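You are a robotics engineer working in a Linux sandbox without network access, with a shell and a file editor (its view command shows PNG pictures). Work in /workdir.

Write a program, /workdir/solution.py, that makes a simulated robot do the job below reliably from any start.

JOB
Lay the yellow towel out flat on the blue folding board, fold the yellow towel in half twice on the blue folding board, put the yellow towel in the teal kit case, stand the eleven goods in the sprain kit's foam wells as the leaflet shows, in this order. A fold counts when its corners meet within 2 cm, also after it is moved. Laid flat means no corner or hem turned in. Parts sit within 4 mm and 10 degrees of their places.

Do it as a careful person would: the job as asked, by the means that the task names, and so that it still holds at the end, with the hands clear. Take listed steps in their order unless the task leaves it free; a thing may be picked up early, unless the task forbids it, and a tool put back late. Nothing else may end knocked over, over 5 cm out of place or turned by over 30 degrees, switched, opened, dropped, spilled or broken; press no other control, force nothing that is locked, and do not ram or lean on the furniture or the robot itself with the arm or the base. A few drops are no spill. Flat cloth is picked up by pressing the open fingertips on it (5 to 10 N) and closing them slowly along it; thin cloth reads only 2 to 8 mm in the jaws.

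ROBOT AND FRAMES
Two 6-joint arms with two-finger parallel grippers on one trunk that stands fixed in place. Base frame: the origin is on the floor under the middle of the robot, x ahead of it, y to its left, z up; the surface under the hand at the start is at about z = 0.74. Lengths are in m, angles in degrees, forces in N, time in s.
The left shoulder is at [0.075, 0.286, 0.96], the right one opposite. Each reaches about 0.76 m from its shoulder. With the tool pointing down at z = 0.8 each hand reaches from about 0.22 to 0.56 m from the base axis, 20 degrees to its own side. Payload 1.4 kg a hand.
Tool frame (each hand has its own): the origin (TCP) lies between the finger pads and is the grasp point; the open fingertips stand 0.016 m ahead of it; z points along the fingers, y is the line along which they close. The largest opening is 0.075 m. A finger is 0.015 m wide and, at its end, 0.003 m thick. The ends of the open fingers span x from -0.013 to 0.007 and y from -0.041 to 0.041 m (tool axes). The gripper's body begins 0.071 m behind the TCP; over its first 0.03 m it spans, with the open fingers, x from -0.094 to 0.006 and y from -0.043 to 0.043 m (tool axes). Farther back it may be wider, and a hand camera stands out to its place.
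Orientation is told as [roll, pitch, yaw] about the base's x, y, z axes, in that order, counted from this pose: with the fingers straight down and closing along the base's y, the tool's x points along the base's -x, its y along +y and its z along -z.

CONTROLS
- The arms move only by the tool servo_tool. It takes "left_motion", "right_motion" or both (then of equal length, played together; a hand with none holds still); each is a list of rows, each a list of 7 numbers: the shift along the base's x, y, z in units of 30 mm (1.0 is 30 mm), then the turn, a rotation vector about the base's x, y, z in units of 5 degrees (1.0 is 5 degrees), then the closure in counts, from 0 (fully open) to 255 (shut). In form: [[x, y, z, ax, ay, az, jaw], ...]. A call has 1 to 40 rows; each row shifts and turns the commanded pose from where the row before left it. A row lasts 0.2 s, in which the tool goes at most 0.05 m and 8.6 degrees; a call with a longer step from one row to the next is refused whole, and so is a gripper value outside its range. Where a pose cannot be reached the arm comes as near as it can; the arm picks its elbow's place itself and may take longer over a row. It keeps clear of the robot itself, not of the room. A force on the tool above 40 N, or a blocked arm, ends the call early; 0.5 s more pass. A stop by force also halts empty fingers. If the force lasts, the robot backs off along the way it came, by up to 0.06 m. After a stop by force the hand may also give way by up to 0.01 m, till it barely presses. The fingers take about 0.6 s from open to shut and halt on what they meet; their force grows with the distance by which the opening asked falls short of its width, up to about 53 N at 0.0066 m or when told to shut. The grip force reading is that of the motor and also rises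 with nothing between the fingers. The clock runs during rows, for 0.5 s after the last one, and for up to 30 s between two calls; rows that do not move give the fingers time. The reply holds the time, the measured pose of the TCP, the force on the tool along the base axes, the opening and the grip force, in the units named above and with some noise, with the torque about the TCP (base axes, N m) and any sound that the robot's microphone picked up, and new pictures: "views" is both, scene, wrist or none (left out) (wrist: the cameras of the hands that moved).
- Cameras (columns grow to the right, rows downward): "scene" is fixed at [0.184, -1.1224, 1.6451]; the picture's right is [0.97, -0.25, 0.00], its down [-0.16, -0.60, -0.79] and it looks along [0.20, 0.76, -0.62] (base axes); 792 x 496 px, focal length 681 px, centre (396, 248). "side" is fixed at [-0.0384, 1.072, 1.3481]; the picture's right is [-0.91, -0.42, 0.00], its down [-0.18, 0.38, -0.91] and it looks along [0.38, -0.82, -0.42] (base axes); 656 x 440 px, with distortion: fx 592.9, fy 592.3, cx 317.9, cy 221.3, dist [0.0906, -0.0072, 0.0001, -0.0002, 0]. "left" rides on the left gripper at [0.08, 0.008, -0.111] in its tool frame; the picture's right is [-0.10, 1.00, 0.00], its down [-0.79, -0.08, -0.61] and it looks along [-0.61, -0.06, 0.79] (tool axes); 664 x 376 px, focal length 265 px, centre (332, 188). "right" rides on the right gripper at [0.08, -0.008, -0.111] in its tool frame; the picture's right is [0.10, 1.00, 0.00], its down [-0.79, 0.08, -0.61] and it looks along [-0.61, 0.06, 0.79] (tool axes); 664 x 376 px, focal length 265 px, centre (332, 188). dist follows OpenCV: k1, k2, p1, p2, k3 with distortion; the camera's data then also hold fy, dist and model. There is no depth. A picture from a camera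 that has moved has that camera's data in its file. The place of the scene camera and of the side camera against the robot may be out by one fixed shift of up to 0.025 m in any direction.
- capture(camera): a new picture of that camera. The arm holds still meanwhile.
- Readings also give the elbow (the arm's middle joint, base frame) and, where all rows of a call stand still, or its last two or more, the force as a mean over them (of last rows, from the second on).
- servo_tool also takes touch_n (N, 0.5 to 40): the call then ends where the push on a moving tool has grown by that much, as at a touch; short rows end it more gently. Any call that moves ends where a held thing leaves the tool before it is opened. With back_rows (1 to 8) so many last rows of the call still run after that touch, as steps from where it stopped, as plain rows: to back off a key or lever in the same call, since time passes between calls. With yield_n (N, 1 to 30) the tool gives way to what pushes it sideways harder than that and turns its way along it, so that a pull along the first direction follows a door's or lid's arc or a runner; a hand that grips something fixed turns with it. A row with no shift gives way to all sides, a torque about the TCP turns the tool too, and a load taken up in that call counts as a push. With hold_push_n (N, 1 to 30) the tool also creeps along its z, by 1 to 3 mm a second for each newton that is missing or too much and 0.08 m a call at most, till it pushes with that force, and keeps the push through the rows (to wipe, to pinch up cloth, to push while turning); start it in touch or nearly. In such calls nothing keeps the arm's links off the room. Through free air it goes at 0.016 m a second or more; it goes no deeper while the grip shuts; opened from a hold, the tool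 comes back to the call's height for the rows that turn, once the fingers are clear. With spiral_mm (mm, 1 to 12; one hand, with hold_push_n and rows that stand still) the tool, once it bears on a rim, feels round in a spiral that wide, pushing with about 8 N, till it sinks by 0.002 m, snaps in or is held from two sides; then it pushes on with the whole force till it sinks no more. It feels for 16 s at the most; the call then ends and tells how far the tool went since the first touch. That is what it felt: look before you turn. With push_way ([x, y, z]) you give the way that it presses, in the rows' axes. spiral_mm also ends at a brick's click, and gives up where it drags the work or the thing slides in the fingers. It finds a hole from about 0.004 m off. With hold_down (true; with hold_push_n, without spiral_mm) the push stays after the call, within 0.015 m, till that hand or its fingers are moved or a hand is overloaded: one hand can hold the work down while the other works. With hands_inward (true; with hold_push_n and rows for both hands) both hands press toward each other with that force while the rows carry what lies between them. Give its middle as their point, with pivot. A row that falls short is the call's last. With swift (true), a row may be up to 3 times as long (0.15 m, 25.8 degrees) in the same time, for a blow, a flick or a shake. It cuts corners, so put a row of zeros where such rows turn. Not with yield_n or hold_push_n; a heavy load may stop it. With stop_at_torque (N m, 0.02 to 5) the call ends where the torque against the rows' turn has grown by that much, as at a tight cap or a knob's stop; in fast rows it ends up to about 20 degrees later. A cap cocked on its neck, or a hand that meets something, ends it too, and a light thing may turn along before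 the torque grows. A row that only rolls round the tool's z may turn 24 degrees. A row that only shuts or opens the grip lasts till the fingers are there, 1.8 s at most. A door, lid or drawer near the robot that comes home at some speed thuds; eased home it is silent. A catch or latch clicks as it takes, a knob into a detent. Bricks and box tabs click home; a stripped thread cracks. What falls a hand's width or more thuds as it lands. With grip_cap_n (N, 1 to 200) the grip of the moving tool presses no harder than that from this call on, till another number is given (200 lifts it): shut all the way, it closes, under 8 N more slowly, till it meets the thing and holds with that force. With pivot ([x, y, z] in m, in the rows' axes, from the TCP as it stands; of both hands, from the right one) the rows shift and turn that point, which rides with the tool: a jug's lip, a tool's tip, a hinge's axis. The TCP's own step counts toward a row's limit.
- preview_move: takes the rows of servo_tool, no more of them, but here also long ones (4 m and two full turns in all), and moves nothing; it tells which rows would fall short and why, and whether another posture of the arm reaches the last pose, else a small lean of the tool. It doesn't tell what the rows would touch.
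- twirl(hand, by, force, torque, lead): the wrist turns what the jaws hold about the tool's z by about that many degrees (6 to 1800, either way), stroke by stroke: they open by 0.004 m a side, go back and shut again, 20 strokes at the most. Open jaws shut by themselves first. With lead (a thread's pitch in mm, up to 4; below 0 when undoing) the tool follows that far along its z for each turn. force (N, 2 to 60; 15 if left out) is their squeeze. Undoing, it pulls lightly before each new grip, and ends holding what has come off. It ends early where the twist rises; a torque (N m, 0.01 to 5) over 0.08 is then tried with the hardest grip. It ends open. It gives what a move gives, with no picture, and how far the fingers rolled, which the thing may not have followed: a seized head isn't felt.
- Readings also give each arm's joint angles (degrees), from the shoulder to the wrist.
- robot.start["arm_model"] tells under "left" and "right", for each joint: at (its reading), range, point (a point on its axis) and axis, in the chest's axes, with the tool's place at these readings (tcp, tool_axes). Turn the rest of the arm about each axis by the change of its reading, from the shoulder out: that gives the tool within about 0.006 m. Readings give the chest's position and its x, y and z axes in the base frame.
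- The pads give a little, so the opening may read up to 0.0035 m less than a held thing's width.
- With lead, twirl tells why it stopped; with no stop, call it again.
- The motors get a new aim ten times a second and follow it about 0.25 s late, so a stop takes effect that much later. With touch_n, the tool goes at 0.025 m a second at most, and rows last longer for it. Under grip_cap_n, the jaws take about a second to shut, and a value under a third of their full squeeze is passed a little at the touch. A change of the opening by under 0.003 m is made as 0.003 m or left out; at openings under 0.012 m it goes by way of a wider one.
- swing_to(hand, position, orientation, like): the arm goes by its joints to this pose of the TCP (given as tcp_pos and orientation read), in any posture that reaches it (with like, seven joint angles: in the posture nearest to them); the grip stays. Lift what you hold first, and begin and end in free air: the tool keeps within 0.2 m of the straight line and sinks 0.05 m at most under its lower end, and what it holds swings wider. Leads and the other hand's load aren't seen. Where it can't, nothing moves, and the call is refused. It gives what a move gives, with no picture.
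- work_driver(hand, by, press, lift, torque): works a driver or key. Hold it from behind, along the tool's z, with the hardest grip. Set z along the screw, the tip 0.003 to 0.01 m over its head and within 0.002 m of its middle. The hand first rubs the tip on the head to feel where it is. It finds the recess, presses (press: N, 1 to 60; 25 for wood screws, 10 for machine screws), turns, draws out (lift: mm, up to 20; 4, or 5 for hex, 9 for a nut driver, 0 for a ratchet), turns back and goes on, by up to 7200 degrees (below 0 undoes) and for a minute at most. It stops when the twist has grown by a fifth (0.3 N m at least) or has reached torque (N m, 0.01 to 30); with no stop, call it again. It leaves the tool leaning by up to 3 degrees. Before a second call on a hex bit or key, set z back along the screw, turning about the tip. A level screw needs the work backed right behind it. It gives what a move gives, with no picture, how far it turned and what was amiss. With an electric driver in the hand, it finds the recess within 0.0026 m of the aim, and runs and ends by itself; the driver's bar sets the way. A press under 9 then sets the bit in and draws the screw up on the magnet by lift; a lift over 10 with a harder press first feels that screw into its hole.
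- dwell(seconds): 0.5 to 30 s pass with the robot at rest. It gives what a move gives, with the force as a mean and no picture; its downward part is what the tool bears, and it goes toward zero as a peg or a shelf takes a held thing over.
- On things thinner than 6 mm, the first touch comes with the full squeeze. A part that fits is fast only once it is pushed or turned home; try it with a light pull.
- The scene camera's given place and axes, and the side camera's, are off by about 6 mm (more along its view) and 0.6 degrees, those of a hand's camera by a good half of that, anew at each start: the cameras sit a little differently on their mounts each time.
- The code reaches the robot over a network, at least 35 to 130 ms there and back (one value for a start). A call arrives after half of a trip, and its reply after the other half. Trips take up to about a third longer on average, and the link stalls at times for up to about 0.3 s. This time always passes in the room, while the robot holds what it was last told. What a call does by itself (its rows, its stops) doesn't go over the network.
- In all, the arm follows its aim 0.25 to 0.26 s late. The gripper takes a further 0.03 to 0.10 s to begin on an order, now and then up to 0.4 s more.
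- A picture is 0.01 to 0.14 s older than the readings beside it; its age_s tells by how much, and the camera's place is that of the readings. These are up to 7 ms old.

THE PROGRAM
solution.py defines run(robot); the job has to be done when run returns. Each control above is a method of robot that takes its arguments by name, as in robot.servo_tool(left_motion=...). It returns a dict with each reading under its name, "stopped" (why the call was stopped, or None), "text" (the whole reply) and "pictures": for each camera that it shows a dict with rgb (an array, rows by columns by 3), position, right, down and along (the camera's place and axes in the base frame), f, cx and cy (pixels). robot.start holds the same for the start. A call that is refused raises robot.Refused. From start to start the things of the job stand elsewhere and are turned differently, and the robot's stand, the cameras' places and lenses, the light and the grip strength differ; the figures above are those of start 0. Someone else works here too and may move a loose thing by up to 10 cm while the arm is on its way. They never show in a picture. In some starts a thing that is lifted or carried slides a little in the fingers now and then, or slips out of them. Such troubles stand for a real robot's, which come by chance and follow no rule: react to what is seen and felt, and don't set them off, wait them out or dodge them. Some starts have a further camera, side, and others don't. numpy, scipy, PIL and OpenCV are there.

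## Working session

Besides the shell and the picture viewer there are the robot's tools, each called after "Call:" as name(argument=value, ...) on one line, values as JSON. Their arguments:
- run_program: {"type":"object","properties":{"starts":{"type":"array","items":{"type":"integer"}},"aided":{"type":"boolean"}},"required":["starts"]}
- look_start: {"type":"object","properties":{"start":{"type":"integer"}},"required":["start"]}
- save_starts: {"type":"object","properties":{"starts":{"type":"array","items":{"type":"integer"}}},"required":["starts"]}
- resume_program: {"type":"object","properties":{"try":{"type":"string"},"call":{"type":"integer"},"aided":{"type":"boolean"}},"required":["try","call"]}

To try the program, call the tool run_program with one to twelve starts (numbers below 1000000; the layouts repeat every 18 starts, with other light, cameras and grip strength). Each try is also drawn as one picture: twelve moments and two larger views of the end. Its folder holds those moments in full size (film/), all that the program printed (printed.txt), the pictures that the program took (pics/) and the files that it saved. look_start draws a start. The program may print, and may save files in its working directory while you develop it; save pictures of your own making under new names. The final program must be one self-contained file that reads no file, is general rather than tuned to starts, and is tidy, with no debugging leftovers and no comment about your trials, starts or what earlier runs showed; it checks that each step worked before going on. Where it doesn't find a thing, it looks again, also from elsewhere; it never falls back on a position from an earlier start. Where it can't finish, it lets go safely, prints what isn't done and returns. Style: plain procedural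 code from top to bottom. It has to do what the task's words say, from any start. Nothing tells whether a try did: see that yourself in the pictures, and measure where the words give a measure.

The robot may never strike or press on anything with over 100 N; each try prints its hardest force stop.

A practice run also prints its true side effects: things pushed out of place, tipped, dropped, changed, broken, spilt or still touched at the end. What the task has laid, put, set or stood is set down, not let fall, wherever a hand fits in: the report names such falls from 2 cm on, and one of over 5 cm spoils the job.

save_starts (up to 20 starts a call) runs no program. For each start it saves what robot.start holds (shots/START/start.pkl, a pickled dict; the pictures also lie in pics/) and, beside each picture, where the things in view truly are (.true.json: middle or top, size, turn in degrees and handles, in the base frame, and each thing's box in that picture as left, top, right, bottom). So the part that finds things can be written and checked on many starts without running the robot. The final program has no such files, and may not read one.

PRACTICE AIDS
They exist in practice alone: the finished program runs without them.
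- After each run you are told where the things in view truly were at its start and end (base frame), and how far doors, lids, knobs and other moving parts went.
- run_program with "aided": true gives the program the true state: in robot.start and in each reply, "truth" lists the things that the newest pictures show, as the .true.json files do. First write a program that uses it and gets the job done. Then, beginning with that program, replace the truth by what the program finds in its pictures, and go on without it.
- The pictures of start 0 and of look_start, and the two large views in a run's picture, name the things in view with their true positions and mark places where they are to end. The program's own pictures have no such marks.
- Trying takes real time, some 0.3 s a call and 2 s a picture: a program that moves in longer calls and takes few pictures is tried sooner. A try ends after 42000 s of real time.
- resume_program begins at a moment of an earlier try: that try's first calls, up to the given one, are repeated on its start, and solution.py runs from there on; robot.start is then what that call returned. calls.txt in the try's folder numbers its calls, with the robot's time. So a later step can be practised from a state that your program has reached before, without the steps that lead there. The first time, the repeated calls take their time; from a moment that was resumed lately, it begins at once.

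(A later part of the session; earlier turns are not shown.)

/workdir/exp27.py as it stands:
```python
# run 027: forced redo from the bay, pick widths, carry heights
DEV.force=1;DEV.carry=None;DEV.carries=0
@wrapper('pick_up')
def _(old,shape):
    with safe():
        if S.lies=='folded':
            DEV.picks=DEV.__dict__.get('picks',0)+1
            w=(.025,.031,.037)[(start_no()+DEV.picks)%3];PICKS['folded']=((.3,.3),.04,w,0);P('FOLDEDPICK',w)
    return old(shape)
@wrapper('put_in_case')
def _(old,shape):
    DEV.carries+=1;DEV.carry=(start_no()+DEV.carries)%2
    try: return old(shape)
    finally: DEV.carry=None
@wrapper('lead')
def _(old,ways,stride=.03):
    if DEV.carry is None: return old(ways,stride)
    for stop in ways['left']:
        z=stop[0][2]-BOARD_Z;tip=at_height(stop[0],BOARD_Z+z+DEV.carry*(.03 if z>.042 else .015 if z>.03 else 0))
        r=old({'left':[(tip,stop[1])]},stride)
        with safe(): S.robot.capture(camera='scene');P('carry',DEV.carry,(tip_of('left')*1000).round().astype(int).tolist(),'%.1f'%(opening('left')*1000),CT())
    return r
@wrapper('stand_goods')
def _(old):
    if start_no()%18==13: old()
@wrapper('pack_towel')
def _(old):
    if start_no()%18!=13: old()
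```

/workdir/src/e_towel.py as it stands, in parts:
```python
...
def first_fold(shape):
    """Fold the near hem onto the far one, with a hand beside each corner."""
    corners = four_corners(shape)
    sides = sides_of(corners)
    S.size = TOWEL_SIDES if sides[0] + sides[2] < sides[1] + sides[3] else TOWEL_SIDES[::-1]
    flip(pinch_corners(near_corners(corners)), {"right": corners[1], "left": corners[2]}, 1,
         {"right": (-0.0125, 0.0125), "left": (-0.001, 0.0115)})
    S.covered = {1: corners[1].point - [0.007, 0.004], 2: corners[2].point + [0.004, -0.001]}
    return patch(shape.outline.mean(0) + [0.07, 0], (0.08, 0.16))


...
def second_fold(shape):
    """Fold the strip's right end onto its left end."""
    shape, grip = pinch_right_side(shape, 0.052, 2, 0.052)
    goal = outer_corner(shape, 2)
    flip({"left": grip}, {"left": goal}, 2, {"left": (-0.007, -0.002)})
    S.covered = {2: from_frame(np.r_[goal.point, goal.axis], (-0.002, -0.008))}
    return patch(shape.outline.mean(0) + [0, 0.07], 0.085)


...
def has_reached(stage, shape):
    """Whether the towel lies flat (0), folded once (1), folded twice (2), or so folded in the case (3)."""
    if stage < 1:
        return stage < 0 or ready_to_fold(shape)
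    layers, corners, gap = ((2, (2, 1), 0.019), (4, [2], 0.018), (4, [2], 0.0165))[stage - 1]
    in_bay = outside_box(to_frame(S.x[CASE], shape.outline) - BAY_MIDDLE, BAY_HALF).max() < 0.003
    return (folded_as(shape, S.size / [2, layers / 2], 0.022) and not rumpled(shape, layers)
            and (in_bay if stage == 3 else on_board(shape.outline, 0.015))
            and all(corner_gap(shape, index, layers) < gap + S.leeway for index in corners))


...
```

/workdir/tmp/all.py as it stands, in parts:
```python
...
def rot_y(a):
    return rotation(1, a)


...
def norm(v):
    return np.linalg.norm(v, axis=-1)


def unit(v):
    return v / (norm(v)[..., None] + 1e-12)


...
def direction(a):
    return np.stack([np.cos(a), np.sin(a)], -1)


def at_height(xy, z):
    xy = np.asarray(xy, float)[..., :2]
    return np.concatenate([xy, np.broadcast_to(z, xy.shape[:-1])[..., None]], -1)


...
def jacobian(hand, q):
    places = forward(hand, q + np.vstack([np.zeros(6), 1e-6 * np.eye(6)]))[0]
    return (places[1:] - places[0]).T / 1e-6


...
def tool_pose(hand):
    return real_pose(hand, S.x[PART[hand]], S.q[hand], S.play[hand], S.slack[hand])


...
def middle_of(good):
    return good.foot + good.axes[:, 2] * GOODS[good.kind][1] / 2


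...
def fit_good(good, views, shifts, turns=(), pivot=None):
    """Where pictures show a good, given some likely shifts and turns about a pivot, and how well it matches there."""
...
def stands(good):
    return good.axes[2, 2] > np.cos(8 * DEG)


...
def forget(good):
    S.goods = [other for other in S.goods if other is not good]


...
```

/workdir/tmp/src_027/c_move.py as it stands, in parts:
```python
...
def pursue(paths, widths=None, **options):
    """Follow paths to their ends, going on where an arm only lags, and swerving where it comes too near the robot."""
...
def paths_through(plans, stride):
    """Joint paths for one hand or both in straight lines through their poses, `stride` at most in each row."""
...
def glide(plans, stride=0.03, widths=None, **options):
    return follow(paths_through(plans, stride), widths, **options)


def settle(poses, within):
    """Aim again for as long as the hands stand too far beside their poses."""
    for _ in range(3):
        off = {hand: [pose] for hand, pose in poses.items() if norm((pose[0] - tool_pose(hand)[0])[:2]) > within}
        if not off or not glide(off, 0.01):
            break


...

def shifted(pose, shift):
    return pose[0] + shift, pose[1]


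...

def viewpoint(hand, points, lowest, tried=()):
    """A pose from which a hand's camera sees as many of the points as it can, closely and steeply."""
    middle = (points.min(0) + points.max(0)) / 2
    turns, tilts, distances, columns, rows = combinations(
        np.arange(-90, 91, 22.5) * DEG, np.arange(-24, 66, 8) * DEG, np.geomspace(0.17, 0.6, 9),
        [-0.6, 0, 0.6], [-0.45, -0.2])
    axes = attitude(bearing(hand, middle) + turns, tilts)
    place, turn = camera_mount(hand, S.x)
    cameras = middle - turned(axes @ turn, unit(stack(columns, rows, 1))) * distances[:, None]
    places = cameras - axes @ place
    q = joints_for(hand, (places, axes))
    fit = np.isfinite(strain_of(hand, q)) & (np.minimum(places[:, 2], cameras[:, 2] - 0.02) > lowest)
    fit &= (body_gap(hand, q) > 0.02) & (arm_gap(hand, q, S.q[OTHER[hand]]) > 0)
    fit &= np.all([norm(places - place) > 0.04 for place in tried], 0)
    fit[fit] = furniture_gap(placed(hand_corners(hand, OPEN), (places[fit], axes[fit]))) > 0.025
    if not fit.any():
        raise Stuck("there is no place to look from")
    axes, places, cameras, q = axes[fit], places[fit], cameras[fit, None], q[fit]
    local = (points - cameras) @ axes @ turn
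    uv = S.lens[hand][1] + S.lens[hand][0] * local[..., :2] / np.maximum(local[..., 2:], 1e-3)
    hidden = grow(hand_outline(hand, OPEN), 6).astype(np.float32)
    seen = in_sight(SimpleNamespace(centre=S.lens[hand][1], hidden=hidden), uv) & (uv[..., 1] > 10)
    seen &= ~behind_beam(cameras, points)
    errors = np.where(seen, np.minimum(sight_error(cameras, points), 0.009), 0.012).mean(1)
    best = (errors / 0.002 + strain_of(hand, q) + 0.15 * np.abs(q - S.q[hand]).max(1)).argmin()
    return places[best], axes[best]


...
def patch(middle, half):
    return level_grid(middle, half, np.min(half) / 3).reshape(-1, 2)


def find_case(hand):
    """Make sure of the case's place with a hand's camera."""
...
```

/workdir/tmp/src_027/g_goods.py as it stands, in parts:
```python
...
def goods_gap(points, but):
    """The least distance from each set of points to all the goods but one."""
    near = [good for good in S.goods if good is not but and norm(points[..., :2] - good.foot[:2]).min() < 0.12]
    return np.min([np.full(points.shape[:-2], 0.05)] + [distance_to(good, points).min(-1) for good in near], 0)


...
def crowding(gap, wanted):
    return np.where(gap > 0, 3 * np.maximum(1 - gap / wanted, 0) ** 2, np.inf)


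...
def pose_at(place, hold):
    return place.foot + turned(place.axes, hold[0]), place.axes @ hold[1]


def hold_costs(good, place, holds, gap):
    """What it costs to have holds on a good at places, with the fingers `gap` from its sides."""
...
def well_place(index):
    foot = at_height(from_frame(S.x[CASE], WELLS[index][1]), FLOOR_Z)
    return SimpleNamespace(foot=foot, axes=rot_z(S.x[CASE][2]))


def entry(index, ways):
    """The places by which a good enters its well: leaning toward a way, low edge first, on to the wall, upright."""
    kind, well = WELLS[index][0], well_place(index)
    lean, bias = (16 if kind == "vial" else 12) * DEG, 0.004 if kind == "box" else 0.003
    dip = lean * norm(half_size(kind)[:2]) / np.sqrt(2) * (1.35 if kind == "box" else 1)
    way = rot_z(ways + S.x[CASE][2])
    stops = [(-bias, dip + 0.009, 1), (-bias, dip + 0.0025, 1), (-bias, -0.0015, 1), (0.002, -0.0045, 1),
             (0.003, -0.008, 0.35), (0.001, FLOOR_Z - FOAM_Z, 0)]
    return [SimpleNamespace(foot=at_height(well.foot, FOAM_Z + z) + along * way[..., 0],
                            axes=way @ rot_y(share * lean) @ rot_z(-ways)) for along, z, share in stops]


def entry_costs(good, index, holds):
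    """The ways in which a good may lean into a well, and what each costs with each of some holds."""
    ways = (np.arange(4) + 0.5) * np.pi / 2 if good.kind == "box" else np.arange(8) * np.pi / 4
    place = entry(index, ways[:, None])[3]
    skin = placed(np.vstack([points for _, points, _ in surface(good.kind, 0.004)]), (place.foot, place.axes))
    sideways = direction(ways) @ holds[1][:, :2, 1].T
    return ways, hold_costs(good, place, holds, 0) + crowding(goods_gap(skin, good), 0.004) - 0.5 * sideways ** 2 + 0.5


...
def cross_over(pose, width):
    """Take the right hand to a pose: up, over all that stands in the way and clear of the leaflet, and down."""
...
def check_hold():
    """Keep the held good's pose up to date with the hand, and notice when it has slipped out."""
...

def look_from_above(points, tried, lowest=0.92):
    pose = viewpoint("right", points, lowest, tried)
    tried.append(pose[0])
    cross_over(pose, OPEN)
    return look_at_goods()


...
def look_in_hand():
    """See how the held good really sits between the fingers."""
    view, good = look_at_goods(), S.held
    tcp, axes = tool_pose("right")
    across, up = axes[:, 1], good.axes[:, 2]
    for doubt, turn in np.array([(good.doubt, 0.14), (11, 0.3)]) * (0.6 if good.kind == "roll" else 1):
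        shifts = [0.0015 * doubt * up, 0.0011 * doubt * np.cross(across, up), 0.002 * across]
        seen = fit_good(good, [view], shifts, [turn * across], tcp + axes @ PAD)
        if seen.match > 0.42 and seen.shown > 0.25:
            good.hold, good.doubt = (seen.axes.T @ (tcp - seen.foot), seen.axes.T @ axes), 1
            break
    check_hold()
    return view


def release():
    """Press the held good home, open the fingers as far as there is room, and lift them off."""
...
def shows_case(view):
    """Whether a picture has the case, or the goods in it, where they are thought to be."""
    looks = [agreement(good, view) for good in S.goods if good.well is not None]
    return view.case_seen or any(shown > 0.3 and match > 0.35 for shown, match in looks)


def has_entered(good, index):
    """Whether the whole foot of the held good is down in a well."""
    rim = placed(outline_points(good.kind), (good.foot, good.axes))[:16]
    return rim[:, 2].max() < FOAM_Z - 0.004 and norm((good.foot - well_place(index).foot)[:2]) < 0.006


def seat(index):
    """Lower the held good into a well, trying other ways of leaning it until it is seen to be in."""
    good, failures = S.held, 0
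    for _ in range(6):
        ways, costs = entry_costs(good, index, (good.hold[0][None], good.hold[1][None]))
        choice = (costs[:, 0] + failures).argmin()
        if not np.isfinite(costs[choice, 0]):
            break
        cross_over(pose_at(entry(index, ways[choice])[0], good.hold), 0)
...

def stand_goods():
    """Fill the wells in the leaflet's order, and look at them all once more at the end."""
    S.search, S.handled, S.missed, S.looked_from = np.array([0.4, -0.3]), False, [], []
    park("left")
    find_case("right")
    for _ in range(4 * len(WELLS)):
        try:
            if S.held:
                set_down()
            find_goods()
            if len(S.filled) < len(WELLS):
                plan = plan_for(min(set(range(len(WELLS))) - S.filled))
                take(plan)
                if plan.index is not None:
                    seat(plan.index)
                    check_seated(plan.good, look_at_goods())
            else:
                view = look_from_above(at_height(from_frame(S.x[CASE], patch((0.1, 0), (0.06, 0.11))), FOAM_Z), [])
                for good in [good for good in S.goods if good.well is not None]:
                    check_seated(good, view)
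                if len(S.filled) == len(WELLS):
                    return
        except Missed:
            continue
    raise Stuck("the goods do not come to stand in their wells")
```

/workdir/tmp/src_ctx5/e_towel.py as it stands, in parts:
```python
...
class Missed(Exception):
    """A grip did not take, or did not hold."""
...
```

```bash
cd /workdir; cp -r src tmp/src_028; cat > tmp/ed1.py <<'E'
import re
def sub(path,a,b):
    t=open(path).read();assert t.count(a)==1,(path,a,t.count(a));open(path,'w').write(t.replace(a,b))
G='src/g_goods.py';C='src/c_move.py';T='src/e_towel.py'
sub(C,'''def viewpoint(hand, points, lowest, tried=()):
    """A pose from which a hand's camera sees as many of the points as it can, closely and steeply."""''',
'''def viewpoint(hand, points, lowest, tried, face=UP):
    """A pose from which a hand's camera sees many of the points closely and steeply, and a face not just edge-on."""''')
sub(C,'''    fit &= np.all([norm(places - place) > 0.04 for place in tried], 0)
''','''    fit &= np.all([norm(places - place) > 0.04 for place in tried], 0) & (np.abs(unit(cameras - middle) @ face) > 0.36)
''')
sub(C,'''def shifted(pose, shift):''','''def give_under(hand, push):
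    """How far beyond what it touches a hand has to be aimed to push on that with a force."""
    slopes = jacobian(hand, S.q[hand])
    return slopes @ (push @ slopes / STIFFNESS)


def shifted(pose, shift):''')
sub(G,'''(-bias, -0.0015, 1), (0.002, -0.0045, 1),
''','''(-bias, -0.001, 1), (0.002, -0.0025, 1),
''')
sub(G,'''    return ways, hold_costs(good, place, holds, 0) + crowding(goods_gap(skin, good), 0.004) - 0.5 * sideways ** 2 + 0.5
''','''    failed = 0.7 * np.array([[S.failed.count((index, way))] for way in ways])
    costs = hold_costs(good, place, holds, 0) + crowding(goods_gap(skin, good), 0.004) + 0.5 * (1 - sideways ** 2)
    return ways, costs
''')
sub(G,'''    failed = 0.7 * np.array([[S.failed.count((index, way))] for way in ways])
''','')
sub(G,'''def look_from_above(points, tried, lowest=0.92):
    pose = viewpoint("right", points, lowest, tried)''','''def look_from_above(points, tried, lowest=0.92, face=UP):
    pose = viewpoint("right", points, lowest, tried, face)''')
sub(G,'''    for doubt, turn in np.array([(good.doubt, 0.14), (11, 0.3)]) * (0.6 if good.kind == "roll" else 1):''',
'''    for doubt, turn in np.array([(good.doubt, 0.14), (11, 0.3)]) * {"roll": 0.6, "box": (1, 0.2)}.get(good.kind, 1):''')
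t=open(G).read();i=t.index('def seat(index):');j=t.index('def stand_goods():')
t=t[:i]+'''def slide_in(index, way):
    """Dip the held good's low edge into a well, push it to the wall and stand it up; tells whether it is in."""
    good = S.held
    stops = [pose_at(place, good.hold) for place in entry(index, way)]
    glide({"right": stops[1:2]}, 0.006)
    settle({"right": stops[1]}, 0.002)
    shove = give_under("right", at_height(1.8 * direction(way + S.x[CASE][2]), -0.7))
    glide({"right": stops[2:3] + [shifted(stop, shove) for stop in stops[3:]]}, 0.005, free=False)
    check_hold()
    sunk = good.foot[2] < FOAM_Z - 0.005
    look_in_hand()
    return sunk and has_entered(good, index)


def seat(index):
    """Lower the held good into a well, trying other ways of leaning it; the box has one try for each grip."""
    good = S.held
    for _ in range(6):
        ways, costs = entry_costs(good, index, (good.hold[0][None], good.hold[1][None]))
        costs = costs[:, 0] + [0.7 * S.failed.count((index, way)) for way in ways]
        if not np.isfinite(costs).any():
            break
        way = ways[costs.argmin()]
        cross_over(pose_at(entry(index, way)[0], good.hold), 0)
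        if not shows_case(look_in_hand()):
            cross_over((at_height(tool_pose("right")[0], 0.94), tool_pose("right")[1]), 0)
            find_case("right")
            continue
        if norm(pose_at(entry(index, way)[0], good.hold)[0] - tool_pose("right")[0]) > 0.015:
            continue
        if slide_in(index, way):
            home = shifted(tool_pose("right"), min(FLOOR_Z - good.foot[2], 0) * UP)
            glide({"right": [home if stands(good) else pose_at(well_place(index), good.hold)]}, 0.005, free=False)
            release()
            vars(good).update(vars(well_place(index)), well=index)
            return S.filled.add(index)
        S.failed.append((index, way))
        pursue(paths_through({"right": [shifted(tool_pose("right"), 0.016 * UP)]}, 0.006), free=False)
        if good.kind == "box":
            break
    raise Missed("a good does not go into its well")


def fit_in_well(good, views):
    return fit_good(good, views, np.eye(3) * 0.002, np.eye(3)[:2] * 0.1, good.foot + 0.01 * UP)


def fit_astray(good, views):
    """The pose near its well that best explains pictures of a good; the box may have tipped toward either end."""
    goods, fits = S.goods, []
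    forget(good)
    for tip in (0, 50, -50, 80, -80) if good.kind == "box" else (0,):
        axes = good.axes @ rot_y(tip * DEG)
        foot = middle_of(good) + 0.004 * UP - axes[:, 2] * GOODS[good.kind][1] / 2
        start = SimpleNamespace(kind=good.kind, foot=foot, axes=axes)
        fits.append(fit_good(start, views, np.eye(3) * 0.006, np.eye(3)[:2] * [[0.2], [0.3]]))
    S.goods = goods
    return max(fits, key=lambda seen: seen.explained)


def sits_well(good, views):
    """Whether pictures show a good upright and down in its well; of the box, the last has to show a broad face."""
    seen = fit_in_well(good, views)
    off, sight = 2 * (middle_of(seen) - middle_of(good)) + good.foot - seen.foot, unit(good.foot - views[-1].pose[0])
    if good.kind == "box" and (abs(sight @ good.axes[:, 1]) < 0.25
                               or fit_astray(good, views[-1:]).explained > 1.07 * fit_in_well(good, views[-1:]).explained):
        return False
    leeway = 1.3 if len(views) > 1 else 1
    return (seen.shown > 0.3 and seen.match > 0.36 / leeway and abs(seen.foot[2] - FLOOR_Z) < 0.0042 * leeway
            and seen.axes[2, 2] > np.cos((12 if good.kind == "roll" else 8) * DEG * leeway)
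            and norm(off - sight * (off @ sight)) < 0.0048 * leeway)


def check_seated(good, view):
    """Make sure that a good sits in its well, looking from elsewhere if in doubt; if not, it counts as loose again."""
    views, tried, face = [view], [], good.axes[:, 1 if good.kind == "box" else 2]
    for _ in range(3):
        if sits_well(good, views):
            return
        tried += list(tool_pose("right")[0] + np.vstack([np.eye(3), -np.eye(3)]) * 0.04)
        views.append(look_from_above(at_height(patch(good.foot, 0.06), FOAM_Z + 0.02), tried, 0.88, face))
    if not sits_well(good, views[1:]):
        seen = fit_astray(good, views)
        S.filled.remove(good.well)
        vars(good).update(vars(seen), well=None, shifted=False, distance=0.0)
        if seen.match < 0.4:
            S.search = good.foot[:2]
            forget(good)


'''+t[j:]
open(G,'w').write(t)
sub(G,'S.search, S.handled, S.missed, S.looked_from = np.array([0.4, -0.3]), False, [], []','S.search, S.handled, S.missed, S.failed, S.looked_from = np.array([0.4, -0.3]), False, [], [], []')
sub(T,'{"right": (-0.0125, 0.0125), "left": (-0.001, 0.0115)}','{"right": (-0.0135, 0.0125), "left": (0.001, 0.0115)}')
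sub(T,'{"left": (-0.007, -0.002)}','{"left": (-0.0075, -0.0035)}')
sub(T,'(4, [2], 0.0165))','(4, [2], 0.016))')
E
python3 tmp/ed1.py; cat tmp/dryg.py; grep -n "viewpoint(" src/*.py; cat exp27.py | tail -22
```

```text
import sys,os,numpy as np,cv2,time;sys.path.insert(0,'/workdir')
import fake,dev
from types import SimpleNamespace
for s in map(int,sys.argv[1:]):
    os.makedirs(f'/workdir/tmp/runs/000_start{s}',exist_ok=True);os.chdir(f'/workdir/tmp/runs/000_start{s}')
    M={'__name__':'m'};exec(compile(open('/workdir/solution.py').read(),'solution.py','exec'),M);S=M['S']
    f=fake.Fake(s);T=f.start['truth']=dev.truth(s);rng=np.random.default_rng(s)
    M['locate']=lambda v:setattr(v,'located',1) or setattr(v,'case_seen',rng.random()<.9)
    G=[SimpleNamespace(kind=k,foot=np.array(t['centre'])-M['GOODS'][k][1]/2*M['UP'],axes=M['rot_z']((t['yaw']+90)*M['DEG']),well=None,shifted=False,match=.8,distance=.2) for t in T for k in [t['name'].split()[-1]] if k in M['GOODS']]
    real=M['see_goods']
    def see(view,fallen=()):
        keep=[SimpleNamespace(**vars(g)) for g in S.goods];old=S.goods;S.goods=keep
        if rng.random()<.1: real(view,fallen)
        S.goods=old+[g for g in G if not any(g is h for h in old) and rng.random()<.7]
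    M['see_goods']=see
    fg=M['fit_good']
    def fit(good,views,*a):
        if rng.random()<.1: fg(good,views,*a)
        return SimpleNamespace(kind=good.kind,foot=good.foot+rng.normal(size=3)*.001,axes=good.axes,shown=.9,match=.8 if rng.random()<.8 else .1)
    M['fit_good']=fit
    tk=M['take']
    def take(p): fake.THICK[0]=float(M['width_of'](p.good.kind,p.take));tk(p)
    M['take']=take
    M['rows_for'].__globals__['JOINT_FRICTION'][:]=1e-6
    M['pack_towel']=lambda:0;t0=time.time();M['run'](f);print(open('dev.txt').read()[-2500:],time.time()-t0)
src/c_move.py:263:def viewpoint(hand, points, lowest, tried, face=UP):
src/c_move.py:336:    pose = viewpoint(hand, points, lowest, tried)
src/g_goods.py:234:    pose = viewpoint("right", points, lowest, tried, face)
            DEV.picks=DEV.__dict__.get('picks',0)+1
            w=(.025,.031,.037)[(start_no()+DEV.picks)%3];PICKS['folded']=((.3,.3),.04,w,0);P('FOLDEDPICK',w)
    return old(shape)
@wrapper('put_in_case')
def _(old,shape):
    DEV.carries+=1;DEV.carry=(start_no()+DEV.carries)%2
    try: return old(shape)
    finally: DEV.carry=None
@wrapper('lead')
def _(old,ways,stride=.03):
    if DEV.carry is None: return old(ways,stride)
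    for stop in ways['left']:
        z=stop[0][2]-BOARD_Z;tip=at_height(stop[0],BOARD_Z+z+DEV.carry*(.03 if z>.042 else .015 if z>.03 else 0))
        r=old({'left':[(tip,stop[1])]},stride)
        with safe(): S.robot.capture(camera='scene');P('carry',DEV.carry,(tip_of('left')*1000).round().astype(int).tolist(),'%.1f'%(opening('left')*1000),CT())
    return r
@wrapper('stand_goods')
def _(old):
    if start_no()%18==13: old()
@wrapper('pack_towel')
def _(old):
    if start_no()%18!=13: old()
```

```bash
cd /workdir && ls && wc -l src/*.py && cat solution.py
```

```text
__pycache__
brief.py
calls.py
carrydev.py
dev.py
devlib.py
exp27.py
fake.py
gl.py
gooddev.py
harness.py
joints.py
lib.py
maps.py
offline.py
pics
runs
shots
solution.py
src
start0
tb.py
tile.py
tmp
towdev.py
viz.py
   266 src/a_core.py
   452 src/b_sight.py
   358 src/c_move.py
   187 src/d_cloth_sight.py
   446 src/e_towel.py
   263 src/f_goods_sight.py
   470 src/g_goods.py
    28 src/h_run.py
  2470 total
import sys,os;sys.path.insert(0,'/workdir')
for f in ('lib','devlib','towdev','gooddev'): exec(open('/workdir/%s.py'%f).read())
job=run
def run(robot):
    try: job(Rec(robot));P('\nDONE')
    except Exception: P(traceback.format_exc()[-500:])
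```

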